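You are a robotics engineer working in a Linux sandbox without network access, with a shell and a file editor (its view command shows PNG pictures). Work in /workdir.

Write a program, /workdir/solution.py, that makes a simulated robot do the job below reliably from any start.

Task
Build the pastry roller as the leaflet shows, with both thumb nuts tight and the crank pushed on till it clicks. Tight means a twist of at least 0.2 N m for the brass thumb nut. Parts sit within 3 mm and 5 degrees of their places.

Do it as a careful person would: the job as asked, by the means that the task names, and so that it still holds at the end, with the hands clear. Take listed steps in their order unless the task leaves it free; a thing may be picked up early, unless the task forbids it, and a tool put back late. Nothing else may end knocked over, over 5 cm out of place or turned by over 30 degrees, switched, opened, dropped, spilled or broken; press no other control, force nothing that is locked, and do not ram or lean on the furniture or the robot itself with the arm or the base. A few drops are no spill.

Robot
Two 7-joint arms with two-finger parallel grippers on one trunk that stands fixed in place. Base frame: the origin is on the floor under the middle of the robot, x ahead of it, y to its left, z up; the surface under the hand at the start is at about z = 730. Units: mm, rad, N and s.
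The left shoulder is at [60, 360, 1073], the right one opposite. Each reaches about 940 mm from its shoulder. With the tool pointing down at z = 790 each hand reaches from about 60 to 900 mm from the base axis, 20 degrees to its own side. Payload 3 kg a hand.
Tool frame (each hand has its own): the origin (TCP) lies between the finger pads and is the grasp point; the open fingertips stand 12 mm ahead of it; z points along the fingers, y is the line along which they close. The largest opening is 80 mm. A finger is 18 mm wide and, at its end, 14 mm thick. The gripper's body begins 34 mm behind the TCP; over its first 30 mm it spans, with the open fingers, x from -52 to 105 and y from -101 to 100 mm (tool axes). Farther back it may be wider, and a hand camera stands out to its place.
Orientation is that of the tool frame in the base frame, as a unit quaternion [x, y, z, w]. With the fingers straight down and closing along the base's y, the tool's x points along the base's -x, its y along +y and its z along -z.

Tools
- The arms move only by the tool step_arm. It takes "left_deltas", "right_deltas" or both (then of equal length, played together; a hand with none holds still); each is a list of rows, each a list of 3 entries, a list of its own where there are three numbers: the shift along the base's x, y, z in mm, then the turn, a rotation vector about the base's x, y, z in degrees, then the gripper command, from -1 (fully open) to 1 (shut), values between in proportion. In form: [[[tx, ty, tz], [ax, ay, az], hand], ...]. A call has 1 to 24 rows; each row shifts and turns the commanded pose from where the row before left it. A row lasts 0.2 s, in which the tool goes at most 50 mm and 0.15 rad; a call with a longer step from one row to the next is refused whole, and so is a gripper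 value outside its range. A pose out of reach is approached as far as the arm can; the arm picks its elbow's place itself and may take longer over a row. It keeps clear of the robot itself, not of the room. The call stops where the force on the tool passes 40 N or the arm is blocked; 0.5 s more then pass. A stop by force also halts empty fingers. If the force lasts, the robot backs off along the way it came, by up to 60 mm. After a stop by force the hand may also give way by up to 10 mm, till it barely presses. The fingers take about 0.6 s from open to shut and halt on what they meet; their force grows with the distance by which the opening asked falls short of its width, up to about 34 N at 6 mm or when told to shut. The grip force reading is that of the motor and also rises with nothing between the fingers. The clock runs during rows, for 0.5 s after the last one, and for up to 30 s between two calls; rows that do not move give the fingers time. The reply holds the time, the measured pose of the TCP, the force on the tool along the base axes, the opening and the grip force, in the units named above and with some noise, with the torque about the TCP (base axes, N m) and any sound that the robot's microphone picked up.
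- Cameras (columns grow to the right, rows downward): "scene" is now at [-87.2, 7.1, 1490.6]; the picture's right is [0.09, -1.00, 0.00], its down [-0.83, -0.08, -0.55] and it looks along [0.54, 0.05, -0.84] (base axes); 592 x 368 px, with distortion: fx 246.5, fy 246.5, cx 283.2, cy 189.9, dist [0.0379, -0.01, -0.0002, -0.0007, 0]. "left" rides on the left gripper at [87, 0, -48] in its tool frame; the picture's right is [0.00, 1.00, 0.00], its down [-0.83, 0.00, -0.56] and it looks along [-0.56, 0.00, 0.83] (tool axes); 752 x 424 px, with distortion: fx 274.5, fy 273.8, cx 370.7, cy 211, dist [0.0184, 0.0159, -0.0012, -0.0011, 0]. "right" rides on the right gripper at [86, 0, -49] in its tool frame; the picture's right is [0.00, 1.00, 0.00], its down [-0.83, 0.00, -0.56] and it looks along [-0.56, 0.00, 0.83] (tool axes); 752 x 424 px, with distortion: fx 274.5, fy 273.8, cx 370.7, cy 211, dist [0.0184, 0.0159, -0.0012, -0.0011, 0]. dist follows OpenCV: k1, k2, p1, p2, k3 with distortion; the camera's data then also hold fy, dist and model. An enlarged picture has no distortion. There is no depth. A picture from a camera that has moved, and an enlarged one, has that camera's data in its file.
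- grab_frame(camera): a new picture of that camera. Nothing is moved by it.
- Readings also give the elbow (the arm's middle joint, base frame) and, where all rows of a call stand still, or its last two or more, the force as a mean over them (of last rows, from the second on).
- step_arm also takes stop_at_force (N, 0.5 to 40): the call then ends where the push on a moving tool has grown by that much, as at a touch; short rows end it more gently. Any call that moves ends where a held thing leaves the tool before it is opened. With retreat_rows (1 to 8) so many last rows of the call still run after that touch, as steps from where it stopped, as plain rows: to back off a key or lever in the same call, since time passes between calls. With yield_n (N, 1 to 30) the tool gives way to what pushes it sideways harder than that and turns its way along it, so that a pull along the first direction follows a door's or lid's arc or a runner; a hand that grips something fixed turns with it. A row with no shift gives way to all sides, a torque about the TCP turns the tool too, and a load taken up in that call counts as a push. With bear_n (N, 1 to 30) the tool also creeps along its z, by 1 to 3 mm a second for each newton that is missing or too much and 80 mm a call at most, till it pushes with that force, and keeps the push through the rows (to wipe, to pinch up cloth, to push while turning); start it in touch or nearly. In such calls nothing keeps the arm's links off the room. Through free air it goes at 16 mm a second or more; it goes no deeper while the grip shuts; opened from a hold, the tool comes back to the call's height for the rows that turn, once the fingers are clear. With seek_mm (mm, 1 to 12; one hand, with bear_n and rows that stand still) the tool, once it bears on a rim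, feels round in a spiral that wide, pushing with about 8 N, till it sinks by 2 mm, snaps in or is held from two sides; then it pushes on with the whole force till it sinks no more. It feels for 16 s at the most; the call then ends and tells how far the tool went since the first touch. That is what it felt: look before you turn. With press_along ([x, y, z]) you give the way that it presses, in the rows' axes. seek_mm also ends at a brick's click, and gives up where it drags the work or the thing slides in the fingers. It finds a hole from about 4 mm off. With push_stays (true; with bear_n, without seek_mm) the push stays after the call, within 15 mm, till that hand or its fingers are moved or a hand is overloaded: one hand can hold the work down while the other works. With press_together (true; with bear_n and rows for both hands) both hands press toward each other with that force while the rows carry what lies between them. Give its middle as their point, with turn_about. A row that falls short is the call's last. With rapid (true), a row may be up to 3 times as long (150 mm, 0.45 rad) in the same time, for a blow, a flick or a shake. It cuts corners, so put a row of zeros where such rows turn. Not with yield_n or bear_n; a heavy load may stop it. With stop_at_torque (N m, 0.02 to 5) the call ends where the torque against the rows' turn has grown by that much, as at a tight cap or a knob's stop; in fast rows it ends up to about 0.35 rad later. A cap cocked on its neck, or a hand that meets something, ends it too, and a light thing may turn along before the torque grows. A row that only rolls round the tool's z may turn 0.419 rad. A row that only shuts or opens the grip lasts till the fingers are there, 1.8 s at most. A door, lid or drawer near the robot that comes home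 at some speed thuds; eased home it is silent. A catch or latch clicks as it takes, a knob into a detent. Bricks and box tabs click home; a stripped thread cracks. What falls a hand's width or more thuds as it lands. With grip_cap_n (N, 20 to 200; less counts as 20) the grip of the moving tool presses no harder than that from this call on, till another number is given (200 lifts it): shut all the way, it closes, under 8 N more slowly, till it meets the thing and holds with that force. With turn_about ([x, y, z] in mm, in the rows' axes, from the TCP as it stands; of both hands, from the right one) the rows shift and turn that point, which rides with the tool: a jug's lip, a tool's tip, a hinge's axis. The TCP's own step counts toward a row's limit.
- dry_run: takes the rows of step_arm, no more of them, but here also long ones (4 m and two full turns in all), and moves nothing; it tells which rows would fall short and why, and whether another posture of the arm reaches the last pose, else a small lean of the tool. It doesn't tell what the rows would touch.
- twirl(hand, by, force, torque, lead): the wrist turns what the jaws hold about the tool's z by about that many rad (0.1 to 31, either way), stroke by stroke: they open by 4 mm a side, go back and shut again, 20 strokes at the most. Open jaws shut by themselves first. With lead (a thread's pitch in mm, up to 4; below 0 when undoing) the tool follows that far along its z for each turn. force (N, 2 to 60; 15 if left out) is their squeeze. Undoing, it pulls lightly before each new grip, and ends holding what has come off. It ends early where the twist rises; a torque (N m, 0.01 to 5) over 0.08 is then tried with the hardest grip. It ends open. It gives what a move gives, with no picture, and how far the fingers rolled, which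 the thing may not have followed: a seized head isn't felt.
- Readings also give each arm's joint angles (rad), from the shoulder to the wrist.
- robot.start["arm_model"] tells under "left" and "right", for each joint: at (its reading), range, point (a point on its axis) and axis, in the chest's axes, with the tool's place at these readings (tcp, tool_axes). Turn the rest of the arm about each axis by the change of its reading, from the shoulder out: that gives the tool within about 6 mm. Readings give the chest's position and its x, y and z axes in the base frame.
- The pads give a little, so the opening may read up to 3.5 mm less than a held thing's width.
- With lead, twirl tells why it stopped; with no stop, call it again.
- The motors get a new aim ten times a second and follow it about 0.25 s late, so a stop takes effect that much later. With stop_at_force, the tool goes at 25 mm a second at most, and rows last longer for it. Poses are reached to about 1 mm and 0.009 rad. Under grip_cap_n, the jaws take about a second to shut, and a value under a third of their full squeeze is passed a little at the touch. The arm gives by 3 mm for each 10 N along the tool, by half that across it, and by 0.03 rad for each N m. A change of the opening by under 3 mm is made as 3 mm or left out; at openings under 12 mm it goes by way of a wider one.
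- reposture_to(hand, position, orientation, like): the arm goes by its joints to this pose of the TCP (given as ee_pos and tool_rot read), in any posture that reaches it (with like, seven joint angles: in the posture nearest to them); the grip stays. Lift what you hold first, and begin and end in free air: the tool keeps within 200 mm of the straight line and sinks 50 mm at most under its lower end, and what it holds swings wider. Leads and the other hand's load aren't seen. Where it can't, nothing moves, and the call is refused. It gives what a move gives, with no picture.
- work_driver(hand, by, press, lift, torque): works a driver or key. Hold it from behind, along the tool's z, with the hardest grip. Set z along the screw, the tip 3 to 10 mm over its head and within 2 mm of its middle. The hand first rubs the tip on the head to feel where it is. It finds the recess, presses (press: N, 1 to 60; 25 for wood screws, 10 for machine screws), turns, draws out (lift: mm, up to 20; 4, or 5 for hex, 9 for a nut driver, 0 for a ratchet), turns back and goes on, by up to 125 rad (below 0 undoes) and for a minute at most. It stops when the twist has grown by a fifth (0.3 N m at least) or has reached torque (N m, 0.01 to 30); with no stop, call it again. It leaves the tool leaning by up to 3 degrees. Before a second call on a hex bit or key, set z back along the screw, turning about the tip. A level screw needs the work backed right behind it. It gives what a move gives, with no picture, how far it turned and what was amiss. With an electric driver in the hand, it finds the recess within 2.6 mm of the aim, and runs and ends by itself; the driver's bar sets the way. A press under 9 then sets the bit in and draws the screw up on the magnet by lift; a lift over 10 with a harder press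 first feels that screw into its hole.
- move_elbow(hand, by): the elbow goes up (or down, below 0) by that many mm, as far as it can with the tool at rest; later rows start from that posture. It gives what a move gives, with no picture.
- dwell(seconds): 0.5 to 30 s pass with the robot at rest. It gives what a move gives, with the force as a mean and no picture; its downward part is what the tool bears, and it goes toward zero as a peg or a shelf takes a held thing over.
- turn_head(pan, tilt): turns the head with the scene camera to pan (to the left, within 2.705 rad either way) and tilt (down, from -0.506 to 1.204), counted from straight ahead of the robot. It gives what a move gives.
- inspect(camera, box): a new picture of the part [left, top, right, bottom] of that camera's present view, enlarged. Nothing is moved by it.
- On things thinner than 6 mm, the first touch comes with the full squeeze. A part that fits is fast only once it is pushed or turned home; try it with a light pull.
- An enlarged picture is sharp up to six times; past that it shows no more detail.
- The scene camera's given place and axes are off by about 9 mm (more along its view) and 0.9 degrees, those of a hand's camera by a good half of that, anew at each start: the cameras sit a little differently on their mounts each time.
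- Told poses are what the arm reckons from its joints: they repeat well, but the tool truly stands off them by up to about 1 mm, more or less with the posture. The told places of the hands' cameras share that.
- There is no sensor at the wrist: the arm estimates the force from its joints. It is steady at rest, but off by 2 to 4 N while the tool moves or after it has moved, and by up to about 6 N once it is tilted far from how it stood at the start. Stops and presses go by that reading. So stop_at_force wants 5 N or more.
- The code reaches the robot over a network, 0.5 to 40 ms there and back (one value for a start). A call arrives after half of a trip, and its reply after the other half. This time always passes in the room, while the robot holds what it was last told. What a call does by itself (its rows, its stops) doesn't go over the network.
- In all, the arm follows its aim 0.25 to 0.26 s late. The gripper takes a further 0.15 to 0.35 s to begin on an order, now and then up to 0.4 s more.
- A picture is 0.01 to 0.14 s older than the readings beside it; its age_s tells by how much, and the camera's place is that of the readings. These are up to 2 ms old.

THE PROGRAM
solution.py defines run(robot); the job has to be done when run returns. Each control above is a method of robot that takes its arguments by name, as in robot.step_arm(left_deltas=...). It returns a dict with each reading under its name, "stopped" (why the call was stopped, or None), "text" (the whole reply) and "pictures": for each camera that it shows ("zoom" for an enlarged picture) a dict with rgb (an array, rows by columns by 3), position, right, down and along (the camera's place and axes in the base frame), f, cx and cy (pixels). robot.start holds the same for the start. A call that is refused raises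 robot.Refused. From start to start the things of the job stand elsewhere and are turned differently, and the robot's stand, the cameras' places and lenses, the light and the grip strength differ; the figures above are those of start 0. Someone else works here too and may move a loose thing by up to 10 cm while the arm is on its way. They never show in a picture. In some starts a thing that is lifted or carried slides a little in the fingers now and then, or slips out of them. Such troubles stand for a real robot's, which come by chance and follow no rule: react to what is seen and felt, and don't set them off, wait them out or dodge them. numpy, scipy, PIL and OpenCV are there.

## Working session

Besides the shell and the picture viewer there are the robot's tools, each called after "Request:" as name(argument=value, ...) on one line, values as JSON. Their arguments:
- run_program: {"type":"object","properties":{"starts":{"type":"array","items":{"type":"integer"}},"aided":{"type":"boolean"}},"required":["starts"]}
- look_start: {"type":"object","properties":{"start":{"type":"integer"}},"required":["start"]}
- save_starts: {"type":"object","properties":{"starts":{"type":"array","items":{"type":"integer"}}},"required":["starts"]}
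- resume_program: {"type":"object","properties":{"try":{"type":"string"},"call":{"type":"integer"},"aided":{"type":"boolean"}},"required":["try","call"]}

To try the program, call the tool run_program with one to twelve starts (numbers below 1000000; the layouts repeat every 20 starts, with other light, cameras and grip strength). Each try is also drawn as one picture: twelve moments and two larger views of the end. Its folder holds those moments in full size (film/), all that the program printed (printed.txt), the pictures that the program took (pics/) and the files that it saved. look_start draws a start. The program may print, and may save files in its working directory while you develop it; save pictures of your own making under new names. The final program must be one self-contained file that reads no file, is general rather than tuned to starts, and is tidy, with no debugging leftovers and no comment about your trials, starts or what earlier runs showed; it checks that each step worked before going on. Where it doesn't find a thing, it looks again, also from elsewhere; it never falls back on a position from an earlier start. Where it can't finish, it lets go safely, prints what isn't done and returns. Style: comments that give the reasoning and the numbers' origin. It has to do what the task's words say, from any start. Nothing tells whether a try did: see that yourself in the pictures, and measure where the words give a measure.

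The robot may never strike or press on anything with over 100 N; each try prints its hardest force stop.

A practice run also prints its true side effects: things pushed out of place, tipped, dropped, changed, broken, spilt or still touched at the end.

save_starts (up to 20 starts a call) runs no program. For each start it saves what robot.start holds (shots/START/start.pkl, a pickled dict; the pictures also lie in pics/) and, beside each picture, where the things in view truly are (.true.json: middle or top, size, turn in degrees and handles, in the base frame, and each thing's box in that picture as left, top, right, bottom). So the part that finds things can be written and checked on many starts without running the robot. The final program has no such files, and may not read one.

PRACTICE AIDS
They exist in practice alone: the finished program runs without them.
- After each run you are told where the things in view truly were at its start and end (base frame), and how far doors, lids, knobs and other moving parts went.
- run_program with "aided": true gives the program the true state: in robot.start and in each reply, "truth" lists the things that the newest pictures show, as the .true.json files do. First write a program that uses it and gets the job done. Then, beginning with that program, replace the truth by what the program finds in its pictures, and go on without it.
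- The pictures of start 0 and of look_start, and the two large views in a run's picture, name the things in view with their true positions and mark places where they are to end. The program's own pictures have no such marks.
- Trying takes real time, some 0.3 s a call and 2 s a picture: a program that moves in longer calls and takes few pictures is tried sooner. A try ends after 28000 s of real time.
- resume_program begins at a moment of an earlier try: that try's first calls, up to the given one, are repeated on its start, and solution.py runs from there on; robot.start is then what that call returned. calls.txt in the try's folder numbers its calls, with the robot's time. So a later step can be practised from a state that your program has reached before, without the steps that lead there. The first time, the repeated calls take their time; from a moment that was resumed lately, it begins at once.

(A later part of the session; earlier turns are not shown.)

```bash
cd /workdir && cat src/10_geometry.py src/20_things.py src/45_world.py
```

```text
import contextlib
import itertools
import math

import cv2
import numpy as np
from scipy.spatial.transform import Rotation

# ---------------------------------------------------------------- frames

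X, Y, Z = np.eye(3)


def unit(v):
    return v / np.linalg.norm(v, axis=-1, keepdims=True)


def spin(rotvec):
    return cv2.Rodrigues(np.asarray(rotvec, float))[0]


def turn(axis, degrees):
    return spin(np.asarray(axis) * math.radians(degrees))


def rotvec(R):
    return Rotation.from_matrix(R).as_rotvec()


def angle(a, b):
    """Degrees between two directions."""
    return math.degrees(math.atan2(np.linalg.norm(np.cross(a, b)), np.dot(a, b)))


def frame(p=(0, 0, 0), R=np.eye(3)):
    T = np.eye(4)
    T[:3, :3], T[:3, 3] = R, p
    return T


def inverse(T):
    return np.linalg.inv(T)


def carry(T, points):
    """Points moved by a pose; a stack of poses gives a stack of results."""
    shift = T[:3, 3] if T.ndim == 2 else T[:, None, :3, 3]
    return np.asarray(points, float) @ np.swapaxes(T[..., :3, :3], -1, -2) + shift


def shifted(T, by):
    """A pose moved without turning; stacks of poses or of shifts give a stack."""
    by = np.asarray(by, float)
    out = T + np.zeros(by.shape[:-1] + (4, 4))
    out[..., :3, 3] += by
    return out


def backed(tools, by):
    """Tools drawn back along their fingers."""
    return shifted(tools, -by * tools[..., :3, 2])


def lean_of(tools):
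    """Degrees by which tools point away from straight down."""
    return np.degrees(np.arccos(np.clip(-tools[..., 2, 2], -1, 1)))


def downward(yaw, lean=0.0):
    """A tool that points down; a lean above 0 raises the side with the camera."""
    return turn(Z, yaw) @ turn(Y, lean) @ np.diag([-1.0, 1.0, -1.0])


def heading(v):
    return math.degrees(math.atan2(v[1], v[0]))


def span(a, b, step):
    """Evenly spaced values from a to b, both ends included, at most a step apart."""
    return np.linspace(a, b, max(2, math.ceil(np.linalg.norm(np.subtract(b, a)) / step) + 1))


# ---------------------------------------------------------------- solids


class Box:
    def __init__(self, x, y, z):
        self.low, self.high = np.array([x, y, z], float).T

    def distance(self, p):
        d = np.abs(p - (self.low + self.high) / 2) - (self.high - self.low) / 2
        return np.linalg.norm(np.maximum(d, 0), axis=-1) + np.minimum(d.max(-1), 0)

    def hides(self, p, ray):
        """Whether the solid lies between each point p and p + ray."""
        ray = np.where(np.abs(ray) < 1e-9, 1e-9, ray)
        a, b = (self.low + 0.1 - p) / ray, (self.high - 0.1 - p) / ray
        return np.maximum(np.minimum(a, b).max(1), 0) < np.minimum(np.maximum(a, b).min(1), 1)

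    def corners(self):
        return np.array(list(itertools.product(*zip(self.low, self.high))))

    def edges(self, step):
        return [line(a, b, step) for a, b in itertools.combinations(self.corners(), 2) if np.count_nonzero(a - b) == 1]

    def skin(self, step):
        grid = np.array(list(itertools.product(*(span(a, b, step) for a, b in zip(self.low, self.high)))))
        return grid[self.distance(grid) > -1e-6]


class Cylinder:
    """Runs along coordinate axis number k, through the point at, from ends[0] to ends[1]."""

    def __init__(self, k, at, radius, ends):
        self.k, self.radius, self.ends = k, radius, sorted(ends)
        self.axis = np.eye(3)[k]
        self.at = np.array(at, float) * (1 - self.axis)

    def distance(self, p):
        d = np.stack([np.linalg.norm((p - self.at) * (1 - self.axis), axis=-1) - self.radius,
                      np.maximum(self.ends[0] - p[..., self.k], p[..., self.k] - self.ends[1])], -1)
        return np.linalg.norm(np.maximum(d, 0), axis=-1) + np.minimum(d.max(-1), 0)

    def hides(self, p, ray):
        o, d = (p - self.at) * (1 - self.axis), ray * (1 - self.axis)
        a, b = (d * d).sum(1) + 1e-9, (o * d).sum(1)
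        root = np.sqrt(np.maximum(b * b - a * ((o * o).sum(1) - (self.radius - 0.1) ** 2), 0))
        along = np.where(np.abs(ray[:, self.k]) < 1e-9, 1e-9, ray[:, self.k])
        s, t = (self.ends[0] + 0.1 - p[:, self.k]) / along, (self.ends[1] - 0.1 - p[:, self.k]) / along
        enter = np.maximum(np.maximum((-b - root) / a, np.minimum(s, t)), 0)
        return enter < np.minimum(np.minimum((root - b) / a, np.maximum(s, t)), 1)

    def rim(self, where, step, radius=None):
        return circle(self.at + where * self.axis, self.k, radius or self.radius, step)

    def edges(self, step):
        return [self.rim(end, step) for end in self.ends]

    def outline(self, eye, step):
        """The two lines along which the eye sees the round side end."""
        out = (eye - self.at) * (1 - self.axis)
        cos = self.radius / max(np.linalg.norm(out), self.radius + 1e-6)
        out = unit(out + 1e-9 * (1 - self.axis))
        feet = [self.at + self.radius * (cos * out + s * math.sqrt(1 - cos ** 2) * np.cross(self.axis, out)) for s in (-1, 1)]
        return [line(f + self.ends[0] * self.axis, f + self.ends[1] * self.axis, step) for f in feet]

    def skin(self, step):
        return np.vstack([self.rim(where, step)[:, :3] for where in span(*self.ends, step)])


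def line(a, b, step):
    """Rows of point and tangent along a straight edge."""
    a, b = np.array(a, float), np.array(b, float)
    n = max(1, round(np.linalg.norm(b - a) / step))
    return np.hstack([a + np.outer((np.arange(n) + 0.5) / n, b - a), np.tile(unit(b - a), (n, 1))])


def circle(centre, k, radius, step):
    u, v = np.eye(3)[(k + 1) % 3], np.eye(3)[(k + 2) % 3]
    t = np.linspace(0, 2 * np.pi, 4 * max(3, round(np.pi * radius / step / 2)), endpoint=False)[:, None]
    return np.hstack([centre + radius * (np.cos(t) * u + np.sin(t) * v), np.cos(t) * v - np.sin(t) * u])


class Shape:
    """Solids less cuts, with the edges that a camera sees of them; marks are further edges."""

    def __init__(self, solids, cuts=(), marks=(), step=2.0):
        self.solids, self.cuts, self.step = list(solids), list(cuts), step
        sharp = np.vstack([e for s in self.solids + self.cuts for e in s.edges(step)])
        self.sharp = np.vstack([sharp[np.abs(self.distance(sharp[:, :3])) < 0.05], *marks])
        self.skin = np.vstack([s.skin(max(5.0, 1.5 * step)) for s in self.solids])
        self.radius = np.linalg.norm(self.skin, axis=1).max()

    def distance(self, p):
        d = np.min([s.distance(p) for s in self.solids], 0)
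        return np.max([d] + [-c.distance(p) for c in self.cuts], 0)

    def hides(self, p, eye):
        return np.any([s.hides(p, eye - p) for s in self.solids], 0)

    def seen_from(self, eye):
        round_sides = [e for s in self.solids if isinstance(s, Cylinder) for e in s.outline(eye, self.step)]
        edges = np.vstack([self.sharp, *round_sides])
        return edges[~self.hides(edges[:, :3], eye)]


def hidden_by(solids, points, eye):
    """Which points these shapes, each with its pose, hide from the eye."""
    out = np.zeros(len(points), bool)
    for shape, T in solids:
        back = inverse(T)
        out |= shape.hides(carry(back, points), carry(back, eye))
    return out


class Assembly:
    """Shapes with their poses, seen as one. Those after the first have some play, so fewer of their points count."""

    def __init__(self, solids):
        self.solids = solids

    def seen_from(self, eye):
        seen = [(shape.seen_from(carry(inverse(T), eye))[::3 if k else 1], T) for k, (shape, T) in enumerate(self.solids)]
        edges = np.vstack([np.hstack([carry(T, e[:, :3]), e[:, 3:] @ T[:3, :3].T]) for e, T in seen])
        return edges[~hidden_by(self.solids, edges[:, :3], eye)]


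# ---------------------------------------------------------------- the hand and the parts
# All sizes are in mm, measured on the things themselves unless the robot's data give them.

TABLE, BOARD_TOP = 730.0, 738.0


def hand_solids(opening):
    """The gripper in its tool frame, with the fingers this far apart."""
    fingers = [Box((-half, half), sorted(side * (opening / 2 + np.array(y))), z) for side in (-1, 1)
               for half, y, z in ((9, (0, 14.5), (-6, 12)), (10, (6, 21), (-15, -6)), (11, (9, 26), (-35, -15)))]
    return fingers + [Box((-19, 19), (-101, 101), (-55, -35)),      # the body's narrow front
                      Box((-32, 32), (-104, 104), (-130, -55)),     # its back, with the cable
                      Box((-53, -19), (-16, 16), (-88, -50)),       # a box on the side without the camera
                      Box((-88, -32), (-30, 30), (-160, -105)),     # the last link's handle, over that box
                      Box((32, 76), (-5, 5), (-102, -72)),          # the camera's boom
                      Box((72, 109), (-12.5, 12.5), (-89, -54))]    # the camera


def hand_probes(opening, load=None):
    """The hand's outermost points, and those of its load: a shape and its pose in the tool's frame."""
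    return np.vstack([s.corners() for s in hand_solids(opening)] + ([carry(load[1], load[0].skin[::3])] if load else []))


class Grasp:
    """The tool's pose in a part's frame, the part's width there, and how little the grasp is liked."""

    def __init__(self, pose, width, cost):
        self.pose, self.width, self.cost = pose, width, cost


def pinches(closing, width, centres, cost, turns, first=-Z):
    """Grasps that close along one line and come from directions turned about it, the camera on either side."""
    grasps = []
    for centre, degrees, side in itertools.product(np.array(centres, float), turns, (1, -1)):
        y, z = side * closing, turn(closing, degrees) @ first
        grasps.append(Grasp(frame(centre, np.column_stack([np.cross(y, z), y, z])), width, cost))
    return grasps


def all_round(closing, width, centres, cost, first=-Z):
    """Such grasps from every side, each with its grasp point in the half that the hand comes to first."""
    return [g for g in pinches(closing, width, centres, cost, range(0, 360, 10), first)
            if g.pose[:3, 3] @ g.pose[:3, 2] < 1]


class Kind:
    """A sort of thing.

    rests: the ways it can lie, as (its axis that then points up, its origin's height, the yaw
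    after which it looks the same), the way it stands in the roller first.
    twins: the turns that leave it unchanged.
    patch: the point in it where its colour is.
    axis: the one about which it may be turned at will once it is built in.
    """

    def __init__(self, name, colour, shape, rests, twins=(np.eye(3),), grasps=(), count=1, patch=(0, 0, 0), axis=None):
        self.name, self.colour, self.shape, self.count, self.patch, self.axis = name, colour, shape, count, patch, axis
        self.twins = np.array([frame(R=R) for R in twins])
        self.rests = [(frame(height * Z, Rotation.align_vectors([Z], [up])[0].as_matrix()), period)
                      for up, height, period in rests]
        self.grasps = [g for g in grasps if self.fits_in_hand(g)]

    def fits_in_hand(self, grasp):
        skin = carry(inverse(grasp.pose), self.shape.skin)
        return min(s.distance(skin).min() for s in hand_solids(grasp.width + 8)) > 0.5


def block(name, colour, height, notches):
    """An 18 x 58 bearing block with two holes for the rods; notches lists the faces (1: top) that have one."""
    h = height / 2
    cuts = [Cylinder(2, (0, y, 0), 4.7, (-h, h)) for y in (-20, 20)]
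    cuts += [Cylinder(0, (0, 0, face * h), 6.5, (-9, 9)) for face in notches]
    marks = [line((-9, y, face * h), (9, y, face * h), 1) for face in notches for y in (-6.5, 6.5)]
    twins = [np.eye(3), turn(Z, 180)]
    rests = [(Z, h, 180), (X, 9, 360), (Y, 29, 360), (-Z, h, 180)]
    if len(notches) == 2:
        twins += [turn(X, 180), turn(Y, 180)]
        rests = [(Z, h, 180), (X, 9, 180), (Y, 29, 180)]
    # A grasp point 4 mm inside gives 16 mm of pad; one 1 mm outside keeps a leaning finger off the table.
    levels = (4 - h, h - 4)
    grasps = (all_round(X, 18, [(0, 0, z) for z in levels], 0)
              + all_round(X, 18, [(0, y, z) for y in (-16, 16) for z in levels] + [(0, -25, 0), (0, 25, 0)], 2)
              + all_round(Y, 58, [(0, 0, z) for z in levels], 1)
              + all_round(Y, 58, [(x, 0, z) for x in (-10, 10) for z in (0, *levels)], 2)
              + all_round(Z, height, [(x, y, 0) for x in (-10, 10) for y in (-14, 14)], 3, X))
    return Kind(name, colour, Shape([Box((-9, 9), (-29, 29), (-h, h))], cuts, marks, 1.0), rests, twins, grasps, 2)


def roller(name, colour, shaft):
    """A roller along y; the steel one has a longer shaft toward -y, which takes the crank."""
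    solids = [Cylinder(1, (0, 0, 0), 20, (-58, 58)), Cylinder(1, (0, 0, 0), 6, (60, 82.5)),
              Cylinder(1, (0, 0, 0), 6, (-87 if shaft else -82.5, -60))]
    solids += [Cylinder(1, (0, 0, 0), 5, (-103.5, -87))] * shaft
    chamfers = [circle((0, y, 0), 1, 18, 1.5) for y in (-60, 60)]
    grasps = pinches(X, 40, [(0, 0, 2)], 0, range(-30, 31, 10))
    twins = [np.eye(3)] + [turn(Z, 180)] * (not shaft)
    return Kind(name, colour, Shape(solids, marks=chamfers, step=1.5), [(Z, 20, 360 if shaft else 180)], twins, grasps, axis=Y)


def top_plate():
    holes = [Cylinder(2, (x, y, 0), 4.7, (0, 5.5)) for x in (-20, 20) for y in (-70, 70)]
    shape = Shape([Box((-29, 29), (-81, 81), (0, 5.5)), Box((-6.5, 6.5), (-25.5, 25.5), (5.5, 24))], holes, step=1.5)
    grasps = pinches(X, 13, [(0, 0, 20), (0, 0, 23)], 0, range(-40, 41, 10))
    return Kind("top plate", "red", shape, [(Z, 0, 180)], [np.eye(3), turn(Z, 180)], grasps)


def thumb_nut():
    body, collar = Cylinder(2, (0, 0, 0), 12.9, (-4, 10)), Cylinder(2, (0, 0, 0), 7, (-10, -4))
    shape = Shape([body, collar], marks=[body.rim(10, 1, 4.5), collar.rim(-10, 1, 4.5)], step=1.0)
    twins = [turn(Z, a) for a in range(0, 360, 15)]
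    middle = all_round(Y, 25.5, [(0, 0, 8.5)], 0) + pinches(Y, 25.5, [(0, 0, 12)], 1, range(-30, 31, 10))
    aside = all_round(Y, 25.5, [(x, 0, z) for x in (-6, 6) for z in (3, 8.5)] + [(0, 0, -8)], 1)
    aside += [g for g in all_round(Z, 20, [(-6, 0, 0), (6, 0, 0)], 2, X) if abs(g.pose[0, 2]) > 0.9]
    grasps = [Grasp(frame(R=R) @ g.pose, g.width, g.cost) for g in middle for R in twins[:12]]
    grasps += [Grasp(frame(R=R) @ g.pose, g.width, g.cost) for g in aside for R in twins[:12:2]]
    return Kind("thumb nut", "brass", shape, [(Z, 10, 1), (X, 12.9, 360), (-Z, 10, 1)], twins, grasps, 2, axis=Z)


def crank():
    """Its origin is the mouth of the bore, which opens toward +y."""
    hub = Cylinder(1, (0, 0, 0), 11, (-25, 0))
    solids = [hub, Box((8, 58.5), (-25, -18), (-6.7, 6.7)), Cylinder(1, (53.5, 0, 0), 11, (-62.6, -29))]
    shape = Shape(solids, marks=[hub.rim(0, 1, 7.5), circle((53.5, -66, 0), 1, 8, 1)], step=1.0)
    grasps = []
    for up in (1, -1):
        # On the hub the hand leans away from the roller, with its camera on the outside.
        on_hub = pinches(X, 22, [(0, -7.5, 6.5 * up)], 0, [up * a for a in (15, 20)], -up * Z)
        grasps += [g for g in on_hub if g.pose[1, 0] < 0]
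        grasps += pinches(Y, 7, [(27, -21.5, 7 * up)], 1, range(-20, 21, 10), -up * Z)
        grasps += pinches(X, 22, [(53.5, -42, 7 * up)], 2, range(-40, 41, 10), -up * Z)
    return Kind("crank", "dark", shape, [(Z, 11, 360), (-Z, 11, 360)], grasps=grasps, patch=(53.5, -46, 0), axis=Y)


# Heights over the base's underside. The long rods, near left and far right, are the threaded ones.
BASE_TOP, SHORT_ROD, LONG_ROD = 16.0, 123.0, 137.0


def base():
    """Its white label lies on the side -x."""
    rods = [Cylinder(2, (x, y, 0), 3.9, (BASE_TOP, (LONG_ROD if x * y < 0 else SHORT_ROD) - 2.3))
            for x in (-20, 20) for y in (-70, 70)]
    marks = [rod.rim(rod.ends[1] + 2.3, 0.7, 2.7) for rod in rods]
    marks += [line((-42.6, -50, BASE_TOP), (-42.6, 50, BASE_TOP), 2)]
    marks += [line((-42.6, y, BASE_TOP), (-56, y, BASE_TOP), 2) for y in (-50, 50)]
    # The plate's edges are rounded, so its outline is that of a slightly lower box.
    return Kind("base", "red", Shape([Box((-58, 58), (-94.3, 94.3), (3, 14.5)), *rods], marks=marks), [(Z, 0, 360)])


SEAT = block("bronze seat block", "gold", 28, [1])
SPACER = block("white spacer block", "light", 41.5, [1, -1])
COVER = block("black cover block", "dark", 26, [-1])
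WOOD, STEEL = roller("wooden roller", "gold", False), roller("steel roller", "light", True)
PLATE, NUT, CRANK, BASE = top_plate(), thumb_nut(), crank(), base()
PARTS = [WOOD, STEEL, PLATE, CRANK, SEAT, SPACER, COVER, NUT]

# The board's origin is the middle of its top. The leaflet is an A3 sheet that leans back on a stand;
# its origin is the middle of its lower edge, about level with the board's top.
BOARD = Shape([Box((-170, 170), (-400, 400), (TABLE - BOARD_TOP, 0))], step=8.0)
LEAFLET, LEAFLET_LEAN = Shape([Box((0, 0.5), (-210, 210), (0, 297))], step=6.0), turn(Y, 30)

# ---------------------------------------------------------------- what is known of the bench


class Trouble(Exception):
    """A step didn't work out; it may be tried again."""


class Slip(Trouble):
    """A thing has left the fingers."""


class Thing:
    def __init__(self, kind, pose, built=False):
        self.kind, self.pose, self.built = kind, pose, built
        self.examined = False       # whether its pose comes from a close look

    @property
    def place(self):
        return self.pose[:3, 3]

    @property
    def skin(self):
        return carry(self.pose, self.kind.shape.skin)

    @property
    def solid(self):
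        return self.kind.shape, self.pose


class World:
    """The board, the leaflet, the base and every part that lies about or is built in; not those in a hand."""

    def __init__(self):
        self.board = self.leaflet = self.base = None
        self.things = []
        self.taken_spots = []       # where something unseen was in the way of a thing being laid down

    def loose(self, kind=None):
        return [t for t in self.things if not t.built and kind in (None, t.kind)]

    def solids(self, without=None):
        return [t.solid for t in self.things if t is not without]

    def overlaps(self, thing):
        return any(min(shape.distance(carry(inverse(T), thing.skin)).min(),
                       thing.kind.shape.distance(carry(inverse(thing.pose) @ T, shape.skin)).min()) < -3.5 for shape, T in self.solids())

    def move_base(self, pose):
        """What is built in goes with it."""
        change = pose @ inverse(self.base.pose)
        for thing in self.things:
            if thing.built:
                thing.pose = change @ thing.pose

    def inside_board(self, points):
        """How far points are inside the board's edge, seen from above."""
        p = np.abs(carry(inverse(self.board), points))
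        return np.minimum(170 - p[..., 0], 400 - p[..., 1])

    def inside_bench(self, points):
        """The same for the bench, 1150 mm wide with the board in its middle and 35 mm from its front."""
        p = carry(inverse(self.board), points)
        return np.minimum(p[..., 0] + 205, 575 - np.abs(p[..., 1]))

    def ground(self, points, margin=0.0):
        return np.where(self.inside_board(points) > -margin, BOARD_TOP, TABLE)

    def level(self, point):
        """The height of what a thing at this point rests on."""
        on_base = self.base and np.all(np.abs(carry(inverse(self.base.pose), point)[:2]) < (58, 94))
        return BOARD_TOP + BASE_TOP if on_base else float(self.ground(point))

    def off_leaflet(self, points):
        """At most the distance to the leaflet and to the space behind it, where its stand is."""
        p = carry(inverse(self.leaflet), points)
        return np.maximum(np.maximum(-p[..., 0], points[..., 2] - carry(self.leaflet, 297 * Z)[2]), np.abs(p[..., 1]) - 210)

    def off_walls(self, points):
        """The bench stands in a corner, with one wall at its right and one behind it."""
        p = carry(inverse(self.board), points)
        return np.minimum(p[..., 1] + 575, 475 - p[..., 0])

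    def off_room(self, points):
        """Distance to the fixed things; the leaflet and the walls, less well known, count 8 mm nearer."""
        standing = np.minimum(self.off_leaflet(points), self.off_walls(points)) - 8
        return np.minimum(points[..., 2] - self.ground(points, 4), standing)

    def gap(self, tools, opening, without=None, load=None):
        """For each tool pose, the least distance up to 25 mm between the hand or its load and anything but the one thing."""
        solids, probes = hand_solids(opening), carry(tools, hand_probes(opening, load))
        gaps = np.minimum(self.off_room(probes).min(1), 25.0)
        low, high, back = probes.min(1) - 25, probes.max(1) + 25, inverse(tools)
        for shape, T in self.solids(without):
            skin = carry(T, shape.skin)
            for k in np.flatnonzero((gaps > 0) & (low < skin.max(0)).all(1) & (high > skin.min(0)).all(1)):
                near = carry(back[k], skin[((skin > low[k]) & (skin < high[k])).all(1)])
                if len(near):
                    gaps[k] = min(gaps[k], *(s.distance(near).min() for s in solids))
                    if load:
                        gaps[k] = min(gaps[k], load[0].distance(carry(inverse(load[1]), near)).min())
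        return gaps
```

```bash
cd /workdir && cat src/30_fit.py src/40_find.py src/50_arm.py
```

```text
# ---------------------------------------------------------------- pictures and edge fitting


EDGE = 0.6      # a step in square-root brightness that is half believed: some 13 grey levels at mid grey


class View:
    """One undistorted picture, with the camera's pose as told and the mount that corrects it."""

    def __init__(self, picture, mount, blockers=()):
        self.rgb = picture["rgb"].astype(np.float32)
        self.f, self.centre = picture["f"], np.array([picture["cx"], picture["cy"]])
        axes = np.column_stack([picture["right"], picture["down"], picture["along"]])
        self.told = frame(picture["position"], Rotation.from_matrix(axes).as_matrix())
        self.mount, self.blockers, self.blurs, self.fields = mount, list(blockers), {}, {}
        self.size = np.array(self.rgb.shape[1::-1])

    @property
    def pose(self):
        return self.told @ self.mount

    def project(self, points):
        p = carry(inverse(self.pose), points)
        return self.centre + self.f * p[..., :2] / np.maximum(p[..., 2:], 1.0)

    def inside(self, uv, margin=2):
        return np.all((uv > margin) & (uv < self.size - 1 - margin), -1)

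    def on_plane(self, uv, z):
        pose = self.pose
        uv = np.asarray(uv, float)
        ray = np.concatenate([(uv - self.centre) / self.f, np.ones_like(uv[..., :1])], -1) @ pose[:3, :3].T
        return pose[:3, 3] + ray * (z - pose[2, 3]) / np.minimum(ray[..., 2:], -1e-3)

    def scale(self, point):
        """Pixels per mm at a point."""
        return self.f / max(carry(inverse(self.pose), point)[2], 1.0)

    def blurred(self, sigma):
        """Square-root brightness, which evens out the grain and shows the edges of dark parts."""
        level = max(0, round(2 * math.log2(max(sigma, 0.1) / 0.8)))
        if level not in self.blurs:
            self.blurs[level] = cv2.GaussianBlur(np.sqrt(self.rgb + 8), (0, 0), 0.8 * 2 ** (level / 2))
        return self.blurs[level], 0.8 * 2 ** (level / 2)

    def edge_field(self, sigma):
        """Per pixel, the doubled direction of the edge there; its length goes toward 1 for a clear edge."""
        image, sigma = self.blurred(sigma)
        if sigma not in self.fields:
            gy, gx = np.multiply(np.gradient(image, axis=(0, 1)), 2.5 * sigma)
            field = np.dstack([(gx * gx - gy * gy).sum(2), 2 * (gx * gy).sum(2)])
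            field /= (gx * gx + gy * gy).sum(2, keepdims=True) + EDGE ** 2
            field = cv2.GaussianBlur(field, (0, 0), sigma)
            field[[0, -1]] = field[:, [0, -1]] = 0
            self.fields[sigma] = field
        return self.fields[sigma]

    def hidden(self, points, others=()):
        return hidden_by(self.blockers + list(others), points, self.pose[:3, 3])

    def edges_of(self, shape, T, others=()):
        """The shape's visible edge points, their pixels and the edge's normals in the picture."""
        edges = shape.seen_from(carry(inverse(T), self.pose[:3, 3]))
        points = carry(T, edges[:, :3])
        uv = self.project(points)
        along = self.project(points + 0.1 * edges[:, 3:] @ T[:3, :3].T) - uv
        keep = self.inside(uv) & (np.linalg.norm(along, axis=1) > 0.02 * self.scale(T[:3, 3]))
        keep[keep] = ~self.hidden(points[keep], others)
        return points[keep], uv[keep], unit(along[keep])[:, ::-1] * [1, -1]


def sample(image, uv):
    uv = uv.astype(np.float32)
    return cv2.remap(image, uv[..., 0], uv[..., 1], cv2.INTER_LINEAR, borderMode=cv2.BORDER_REPLICATE)


class Match:
    """For each visible edge point of a shape, the picture's edge within reach mm of it."""

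    def __init__(self, view, shape, T, reach, others=()):
        points, uv, self.normal = view.edges_of(shape, T, others)
        self.view, self.local = view, carry(inverse(T), points)
        self.reach = max(reach * view.scale(T[:3, 3]), 2.0)
        self.found, self.weight, self.miss = uv, np.zeros(len(uv)), np.zeros(len(uv))
        if not len(uv):
            return
        image, sigma = view.blurred(self.reach / 6)
        offsets = np.linspace(-1.25, 1.25, 31) * self.reach
        across = uv[:, None] + offsets[None, :, None] * self.normal[:, None]
        along = 1.5 * sigma * self.normal[:, None, ::-1] * [1, -1]
        rows = [sample(image, across + k * along) for k in (-1, 0, 1)]
        # Slopes are scaled to the height of the step behind them; change along the edge counts against it.
        slope = np.linalg.norm(np.gradient(sum(rows) / 3, offsets, axis=1), axis=2) * 2.5 * sigma
        askew = np.linalg.norm(rows[2] - rows[0], axis=2) / 3 * 2.5
        slope = np.maximum(slope - 0.5 * askew, 0)
        peak = (slope[:, 1:-1] >= slope[:, :-2]) & (slope[:, 1:-1] > slope[:, 2:])
        strength = slope[:, 1:-1] ** 2 / (slope[:, 1:-1] ** 2 + EDGE ** 2)
        merit = peak * strength * slope[:, 1:-1] ** 0.3 * np.exp(-(offsets[1:-1] / self.reach) ** 2)
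        i, k = np.arange(len(uv)), merit.argmax(1) + 1
        a, b, c = slope[i, k - 1], slope[i, k], slope[i, k + 1]
        self.miss = offsets[k] + (offsets[1] - offsets[0]) * np.clip((a - c) / (2 * (a - 2 * b + c) - 1e-9), -1, 1)
        self.found = uv + self.miss[:, None] * self.normal
        self.weight = (peak * strength)[i, k - 1]

    def support(self):
        """Per point, how well an edge of the picture lies right on it."""
        return self.weight * np.exp(-(2 * self.miss / self.reach) ** 2)

    def equations(self, T):
        """Weighted misses in mm, and their change with the thing's pose and with the camera's mount."""
        pose, f = self.view.pose, self.view.f
        points = carry(T, self.local)
        p = carry(inverse(pose), points)
        miss = ((self.found - self.view.centre - f * p[:, :2] / p[:, 2:]) * self.normal).sum(1)
        weight = np.sqrt(self.weight) / (1 + (3 * miss / self.reach) ** 2)
        g = np.column_stack([self.normal, -(self.normal * p[:, :2]).sum(1) / p[:, 2]]) * weight[:, None]
        world = g @ pose[:3, :3].T
        return (weight * miss * p[:, 2] / f, np.hstack([world, np.cross(points - T[:3, 3], world)]),
                -np.hstack([g, np.cross(p, g)]))


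def nudged(T, step):
    return frame(T[:3, 3] + step[:3], spin(step[3:6]) @ T[:3, :3])


def gap_between(T, other):
    return np.r_[other[:3, 3] - T[:3, 3], rotvec(other[:3, :3] @ T[:3, :3].T)]


def fit(shape, T, views, reaches, trust, others=(), axes=np.eye(3)):
    """Pull a pose onto the pictures' edges. trust is how far, in mm and degrees about the given
    axes, the first pose may be off. Returns the pose and the share of its edges that are there."""
    first = T
    # Neighbouring edge points err together, so each counts as if it were 1 mm off.
    hold = np.diag(1 / (np.array(trust) * np.repeat([1, np.pi / 180], 3))) @ np.kron(np.eye(2), axes.T)
    for reach in reaches:
        matches = [Match(view, shape, T, reach, others) for view in views]
        for _ in range(4):
            parts = [m.equations(T) for m in matches]
            J = np.vstack([p[1] for p in parts] + [hold])
            miss = np.concatenate([p[0] for p in parts] + [hold @ gap_between(T, first)])
            T = nudged(T, np.linalg.solve(J.T @ J, J.T @ miss))
    return T, support(shape, T, views, others)


def support(shape, T, views, others=(), reach=1.5):
    """The share of the edges that are there. Those of the worst direction count for half,
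    as a long straight edge or a ribbed surface answers for one direction of any shape."""
    found, wanted = 0.0, 15.0
    for match in (Match(view, shape, T, reach, others) for view in views):
        n, there = match.normal, match.support()
        worst = np.linalg.eigvals(np.linalg.solve(n.T @ n + 2 * np.eye(2), (n.T * there) @ n)).real.min()
        found += (there.sum() + worst * len(n)) / 2
        wanted += len(n)
    return found / wanted


def search(shape, poses, radius, tolerance, views, others=()):
    """Slide each pose about on its level; return the shifted poses and how well each one's edges then fit."""
    steps = span(-radius, radius, 1.4 * tolerance)
    shifts = np.array([(x, y, 0) for x in steps for y in steps if math.hypot(x, y) <= 1.1 * radius])
    scores, counts = np.zeros((len(poses), len(shifts))), np.full(len(poses), 10.0)
    for view, (k, T) in itertools.product(views, enumerate(poses)):
        points, _, normal = view.edges_of(shape, T, others)
        if len(points):
            some = np.linspace(0, len(points) - 1, min(len(points), 90)).astype(int)
            nx, ny = normal[some].T
            field = view.edge_field(tolerance * view.scale(T[:3, 3]) / 2)
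            found = sample(field, view.project(points[some] + shifts[:, None]))
            scores[k] += found[..., 0] @ (nx * nx - ny * ny) + found[..., 1] @ (2 * nx * ny)
            counts[k] += len(some)
    return shifted(np.array(poses), shifts[scores.argmax(1)]), scores.max(1) / counts


def calibrate(shape, T, views):
    """Find a camera's mount, which its views share, along with the pose of a thing that stands on the board.

    The mount may be off by some 15 mm, too much to tell edges apart, so each view is first fitted alone.
    """
    mount = views[0].mount
    poses = [fit(shape, search(shape, [T], 25, 4, [view])[0][0], [view], (12, 8, 8, 5, 3), (20, 20, 20, 1, 1, 1))[0] for view in views]
    for reach in (8, 8, 5, 3, 2, 2, 1.5, 1, 1):
        matches = [Match(view, shape, pose, reach) for view, pose in zip(views, poses)]
        for _ in range(6):
            miss, by_pose, by_mount = (np.concatenate(p) for p in zip(*(m.equations(T) for m in matches)))
            # From above, a higher thing and a lower camera look much alike, so the thing's height is held.
            J = np.vstack([np.hstack([by_pose, by_mount]), 30 * np.eye(12)[2]])
            step = np.linalg.solve(J.T @ J + 1e-3 * np.eye(12), J.T @ np.r_[miss, 30 * (BOARD_TOP - T[2, 3])])
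            T = nudged(T, step[:6])
            mount[:] = mount @ frame(step[6:9], spin(step[9:]))
        poses = [T] * len(views)
    return T, np.quantile([support(shape, T, [view]) for view in views], 0.2)

# ---------------------------------------------------------------- finding things

FLAT = (50, 50, 0.7, 0.3, 0.3, 30)      # how far a pose may give, in mm and degrees, when it rests on a level
FREE = (20, 20, 10, 20, 20, 30)         # and when it may lean or hang anywhere
SEEN, SURE = 0.28, 0.45                 # shares of its edges with which a thing counts as there, and as beyond doubt


def plan_view(views, masks, points):
    """For each point, the share of the views that see it in which their mask is set there."""
    hits, seen = np.zeros(len(points)), np.zeros(len(points))
    for view, mask in zip(views, masks):
        uv = view.project(points)
        sees = view.inside(uv)
        sees[sees] = ~view.hidden(points[sees])
        u, v = uv[sees].round().astype(int).T
        hits[sees] += mask[v, u]
        seen += sees
    return hits / np.maximum(seen, 1)


def grid(xs, ys, z):
    return np.stack(np.broadcast_arrays(xs[:, None], ys[None], z), -1)


def largest_patch(views, masks, z):
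    """The smallest rectangle round the largest patch of a mask on a level: its pose, y along its length, and sides."""
    cells = grid(np.arange(150, 1000, 4.0), np.arange(-700, 700, 4.0), z)
    share = plan_view(views, masks, cells.reshape(-1, 3)).reshape(cells.shape[:2])
    patches = cv2.morphologyEx((share > 0.4).astype(np.uint8), cv2.MORPH_OPEN, np.ones((3, 3), np.uint8))
    count, labels, stats, _ = cv2.connectedComponentsWithStats(patches)
    if count < 2:
        return np.eye(4), np.zeros(2)
    centre, sides, yaw = cv2.minAreaRect(cells[labels == 1 + stats[1:, 4].argmax(), :2].astype(np.float32))
    yaw = (yaw + 90 * (sides[0] > sides[1]) + 90) % 180 - 90
    return frame((*centre, z), turn(Z, yaw)), np.sort(sides)


def colours(view):
    """Masks for the things' colours; light and dark are told against the board."""
    r, g, b = cv2.split(view.blurred(1)[0] ** 2)
    green = g > 1.12 * np.maximum(r, b)
    # Glare turns the red paint pink, but leaves its green and blue alike, unlike those of brass and wood.
    red = (r > 1.25 * g) & (g - b < 0.35 * (r - g))
    gold = (b < 0.72 * g) & ~green & ~red
    plain, grey = ~(green | red | gold), r + g + b
    grey /= np.median(grey[green] if green.mean() > 0.05 else grey)
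    # Seen from straight above, a brass face mirrors the lamp and is all but white.
    return dict(green=green, red=red, gold=gold, brass=gold | (plain & (grey > 1.35)),
                light=plain & (grey > 0.8), dark=plain & (grey < 0.8))


def could_be_part(view, world):
    """Pixels over the board, and those of the steel bench, itself light or dark, near edges of several directions."""
    scale = view.scale(view.on_plane(view.centre, BOARD_TOP))
    field = view.edge_field(0.8 * scale)
    field = cv2.resize(np.dstack([field, np.linalg.norm(field, axis=2)]), None, fx=0.25, fy=0.25, interpolation=cv2.INTER_AREA)
    field = cv2.GaussianBlur(field, (0, 0), 2 * scale)
    busy = cv2.resize(field[..., 2] - np.hypot(field[..., 0], field[..., 1]), tuple(view.size)) > 0.07
    points = view.on_plane(grid(*map(np.arange, view.size), 0)[..., :2].swapaxes(0, 1), BOARD_TOP)
    return (world.inside_board(points) > 2) | (busy & (world.inside_bench(points) > 0))


def find_board(views):
    T, sides = largest_patch(views, [colours(view)["green"] for view in views], BOARD_TOP)
    if np.abs(sides - (340, 800)).max() > 70:
        raise Trouble("the board wasn't found")
    return fit(BOARD, T, views, (20, 12, 8, 5), FLAT)[0]


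def find_leaflet(views, board):
    """It stands behind the board and faces the robot."""
    poses = [board @ frame((245, y, 0), turn(Z, yaw) @ LEAFLET_LEAN) for y in range(-240, 241, 80) for yaw in range(-18, 19, 3)]
    poses, scores = search(LEAFLET, poses, 65, 6, views)
    if scores.max() < 0.3:
        raise Trouble("the leaflet wasn't found")
    return fit(LEAFLET, poses[scores.argmax()], views, (12, 8, 5), (50, 50, 2, 0.5, 0.5, 30))[0]


def find_base(views):
    """It is the largest red thing; its label faces the robot."""
    centre = largest_patch(views, [colours(view)["red"] for view in views], BOARD_TOP + BASE_TOP)[0][:2, 3]
    poses = [frame((*centre, BOARD_TOP), turn(Z, yaw)) for yaw in range(-90, 91, 6)]
    poses, scores = search(BASE.shape, poses, 60, 6, views)
    if scores.max() < 0.2:
        raise Trouble("the base wasn't found")
    return fit(BASE.shape, poses[scores.argmax()], views, (10, 6, 4), FLAT)[0]


def follow_base(views, world, load=()):
    """Fit the base anew, with what is built on it. If it isn't where it was, someone has moved it, by 100 mm at most."""
    whole = Assembly([(t.kind.shape, inverse(world.base.pose) @ t.pose) for t in world.things if t.built])
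    others = [t.solid for t in world.loose()] + list(load)
    level = frame((*world.base.place[:2], BOARD_TOP), turn(Z, heading(world.base.pose[:3, 0])))
    pose, edges = fit(whole, level, views, (5, 3, 2, 1.5), FLAT, others)
    if edges < SEEN:
        poses, scores = search(whole, [level @ frame(R=turn(Z, yaw)) for yaw in range(-45, 46, 5)], 110, 5, views, load)
        pose, edges = fit(whole, poses[scores.argmax()], views, (10, 6, 4, 3, 2, 1.5), FLAT, others)
    if edges < SEEN:
        raise Trouble("the base isn't seen where it was")
    world.move_base(pose)


def silhouette(view, solids, margin=0):
    """The pixels that the things cover."""
    mask = np.zeros(view.size[::-1], np.uint8)
    for shape, T in solids:
        for solid in shape.solids:
            points = carry(T, solid.skin(30 if isinstance(solid, Box) else 10))
            if carry(inverse(view.pose), points)[:, 2].min() > 10:
                hull = cv2.convexHull(view.project(points).round().astype(np.int32))
                cv2.fillConvexPoly(mask, hull, 1)
    return cv2.dilate(mask, np.ones((2 * margin + 1,) * 2, np.uint8)) > 0


def laid_flat(kind, T, world):
    """The nearest pose in which the thing rests on the level under it."""
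    ways = [(T @ twin, rest) for twin in kind.twins for rest, _ in kind.rests]
    T, rest = max(ways, key=lambda way: way[0][2, :3] @ way[1][2, :3])
    up = T[:3, :3] @ rest[2, :3]
    R = Rotation.align_vectors([Z], [up])[0].as_matrix() @ T[:3, :3]
    return frame((*T[:2, 3], world.level(T[:3, 3]) + rest[2, 3]), R)


def settle(kind, T, views, world, reach, without=None):
    """Fit a loose thing. It rests flat, or else leans, unless the pictures clearly show that it doesn't."""
    others = world.solids(without)
    free, edges = fit(kind.shape, T, views, (reach, reach, reach / 2, 1.5), FREE, others)
    flat, flat_edges = fit(kind.shape, laid_flat(kind, free, world), views, (3, 1.5, 1.5), FLAT, others)
    # Depth is what pictures tell worst, so a leaning thing is slid along the line of sight till it touches.
    skin = carry(free, kind.shape.skin)
    sight = np.mean([view.pose[:3, 3] for view in views], 0) - free[:3, 3]
    leaning = shifted(free, sight / sight[2] * (world.ground(skin, -2) - skin[:, 2]).max())
    leaning, leaning_edges = fit(kind.shape, leaning, views, (2, 1.5), (20, 20, 0.5, 5, 5, 30), others)
    propped = np.ptp(world.ground(skin)) > 0 or any(s.distance(carry(inverse(P), skin)).min() < 3 for s, P in others)
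    pose, edges = max((flat, flat_edges), (leaning, leaning_edges - (0.04 if propped else 0.2)), (free, edges - 0.2), key=lambda f: f[1])
    if kind in (WOOD, STEEL):       # a roller's turn about its axis means nothing
        pose = pose @ frame(R=turn(Y, math.degrees(math.atan2(pose[2, 0], pose[2, 2]))))
    return pose, edges


def locate(kind, seed, radius, views, world, without=None):
    """The pose near a point that fits the pictures best, of all the ways in which the thing can lie."""
    tolerance, others, found = max(2, kind.shape.radius / 20), world.solids(without), []
    rests = [(shifted(rest, world.level(seed) * Z), period) for rest, period in kind.rests]
    if abs(world.inside_board(seed)) < min(kind.shape.radius, 35):
        # A 58 mm block that has tipped over the board's 8 mm edge leans by 9 to 18 degrees.
        rests += [(shifted(frame(R=turn(X, 14)) @ rest, BOARD_TOP * Z), 360) for rest, _ in kind.rests[:2]]
    for rest, period in rests:
        about = frame(-carry(rest, kind.patch) * [1, 1, 0]) @ rest
        poses = [frame((*seed[:2], 0), turn(Z, yaw)) @ about for yaw in np.arange(0, period, 7.5)]
        poses, scores = search(kind.shape, poses, radius, tolerance, views, others)
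        # Most parts look much the same after a half turn, so that is tried as well.
        found += [(scores[k], poses[k]) for k in [scores.argmax()] + [(scores.argmax() + 24) % 48] * (period == 360)]
    found.sort(key=lambda f: -f[0])
    fits = [settle(kind, T, views, world, 2.5 * tolerance, without) for score, T in found[:7] if score > 0.5 * found[0][0]]

    def explained(fitted):
        """A pose that accounts for more edges wins, such as that with the notch where it is seen."""
        return (fitted[1] - 0.25) * sum(len(view.edges_of(kind.shape, fitted[0], others)[0]) for view in views)

    return max(fits, key=explained, default=(np.eye(4), 0))


def best_views(views, point):
    """Up to three views that have the point well inside them; all of one hand, as the arms disagree by some 2 mm."""
    seeing = [v for v in views if v.inside(v.project(point), 12) and not v.hidden(point[None])[0]]
    seeing.sort(key=lambda v: np.abs(2 * v.project(point) / v.size - 1).max())
    return [v for v in seeing if v.mount is seeing[0].mount][:3]


def find_parts(views, world, wanted):
    """Add the wanted number of each kind to the world, as far as the pictures show them."""
    cells = carry(world.board, grid(np.arange(-204, 300, 4.0), np.arange(-548, 549, 4.0), 14.0))
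    masks, room = [colours(view) for view in views], [could_be_part(view, world) for view in views]
    doubtful = []
    for kind in PARTS:
        known = [silhouette(view, world.solids() + view.blockers + [(LEAFLET, world.leaflet)], 5) for view in views]
        share = plan_view(views, [m[kind.colour] & r & ~k for m, r, k in zip(masks, room, known)], cells.reshape(-1, 3))
        share = cv2.GaussianBlur(share.reshape(cells.shape[:2]), (0, 0), min(kind.shape.radius, 60) / 12)
        found = []
        while wanted[kind] and len(found) < 8 and sum(f[1] > SURE for f in found) < wanted[kind] and share.max() > 0.1:
            seed = cells[np.unravel_index(share.argmax(), share.shape)]
            share[np.linalg.norm(cells - seed, axis=2) < min(kind.shape.radius, 40)] = 0
            near = best_views(views, seed)
            if near:
                T, edges = locate(kind, seed, min(0.6 * kind.shape.radius + 4, 30), near, world)
                inside = [(silhouette(v, [(kind.shape, T)]), masks[views.index(v)][kind.colour]) for v in near]
                tint = sum((a & b).sum() for a, b in inside) / (sum(a.sum() for a, _ in inside) + 1)
                if tint > 0.3 and world.inside_bench(T[:3, 3]) > 0 and all(np.linalg.norm((T - f[0])[:3, 3]) > 12 for f in found):
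                    found.append((T, edges))
                    if edges > SURE:
                        share[kind.shape.distance(carry(inverse(T), cells)) < 12] = 0
                else:
                    found.append((np.eye(4), 0))
        for T, edges in sorted(found, key=lambda f: -f[1]):
            if edges > SURE and len(world.loose(kind)) < wanted[kind]:
                world.things.append(Thing(kind, T))
            elif edges > SEEN:
                doubtful.append((edges, Thing(kind, T)))
    # A poor fit may be another part of the same colour, so these come last.
    for _, thing in sorted(doubtful, key=lambda d: -d[0]):
        if len(world.loose(thing.kind)) < wanted[thing.kind] and not world.overlaps(thing):
            world.things.append(thing)

# ---------------------------------------------------------------- the arms' kinematics


class Arm:
    """Postures of one arm, worked out from the model that the robot tells.

    Of the many postures for a tool pose only one is used: that with joints 3 and 5 nearest to zero,
    which keeps the elbow upright and so away from the wall and the other arm.
    """

    STIFF = np.diag([0, 0, 1.0, 0, 1.0, 0, 0])
    # Balls around the links and their housings: foot, column, shoulder, upper arm, elbow, forearm (two),
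    # wrist (two, side by side), last link (two) and hand.
    RADII = np.array([90, 70, 115, 80, 105, 80, 85, 62, 62, 60, 60, 105.0])

    def __init__(self, model, chest):
        self.at = np.array(model["at"])
        self.low, self.high = np.array(model["range"]).T
        self.points = carry(chest, model["point"])
        self.axes = unit(np.array(model["axis"]) @ chest[:3, :3].T)
        self.tool = chest @ frame(model["tcp"], Rotation.from_matrix(np.transpose(model["tool_axes"])).as_matrix())
        self.shoulder = self.points[0]

    def forward(self, q):
        """For a stack of postures: the tool's poses, and a point and the direction of each joint's axis."""
        T, points, axes = np.tile(np.eye(4), (len(q), 1, 1)), [], []
        for point, axis, change in zip(self.points, self.axes, (q - self.at).T[..., None, None]):
            points.append(T[:, :3, :3] @ point + T[:, :3, 3])
            axes.append(T[:, :3, :3] @ axis)
            K = np.zeros((4, 4))
            K[:3] = np.column_stack([np.cross(np.eye(3), axis), np.cross(point, axis)])
            T = T @ (np.eye(4) + np.sin(change) * K + (1 - np.cos(change)) * (K @ K))
        return T @ self.tool, np.stack(points, 1), np.stack(axes, 1)

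    def solve(self, tools):
        """The posture for each tool pose, and how far in rad it stays from the joints' ends (below 0: none)."""
        out = tools[:, :3, 3] - 207 * tools[:, :3, 2] - self.shoulder       # the wrist is 207 mm behind the TCP
        q = np.tile([0, 0.2, 0, 2.1, 0, 0.84, 0], (len(tools), 1))
        q[:, 0] = np.arctan2(out[:, 1], out[:, 0]) * np.sign(self.axes[0, 2])
        now, _, axes = self.forward(q)
        x = tools[:, :3, 0]
        q[:, 6] = np.arctan2((np.cross(now[:, :3, 0], x) * axes[:, 6]).sum(1), (now[:, :3, 0] * x).sum(1))
        q, reached = self.approach(q, tools, self.STIFF)
        q[:, 6] = (q[:, 6] - self.low[6]) % (2 * np.pi) + self.low[6]
        return q, self.slack(q, reached)

    def follow(self, q, tools):
        """Where short straight moves take the joints: the robot then turns them as little as it can."""
        q, reached = self.approach(q, tools, np.zeros((7, 7)))
        return q, self.slack(q, reached)

    def slack(self, q, reached):
        return np.where(reached, np.minimum(q - self.low, self.high - q).min(1), -1.0)

    def approach(self, q, tools, stiff):
        for _ in range(30):
            now, points, axes = self.forward(q)
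            # Lengths count in units of 300 mm, about a link, so that they weigh like the angles.
            miss = np.hstack([(tools - now)[:, :3, 3] / 300, rotvec(tools[:, :3, :3] @ now[:, :3, :3].transpose(0, 2, 1))])
            J = np.concatenate([np.cross(axes, now[:, None, :3, 3] - points) / 300, axes], 2)
            step = np.linalg.solve(J @ J.transpose(0, 2, 1) + 1e-4 * (stiff + np.eye(7)),
                                   J @ miss[..., None] - 1e-4 * (q @ stiff)[..., None])[..., 0]
            q = q + step / np.maximum(1, np.abs(step).max(1, keepdims=True) / 0.25)
            if np.abs(step).max() < 1e-3:
                break
        return q, np.abs(miss).max(1) < 2e-3

    def balls(self, q):
        tools, points, axes = self.forward(q)
        shoulder, elbow, wrist = (points[:, k] for k in (0, 3, 5))
        tip, along = tools[:, :3, 3], tools[:, :3, 2]
        return np.stack([shoulder - 270 * Z, shoulder - 140 * Z, shoulder, (shoulder + elbow) / 2, elbow,
                         (2 * elbow + wrist) / 3, (elbow + 2 * wrist) / 3, wrist - 70 * axes[:, 5], wrist + 70 * axes[:, 5],
                         tip - 245 * along, tip - 155 * along, tip - 70 * along], 1)
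```

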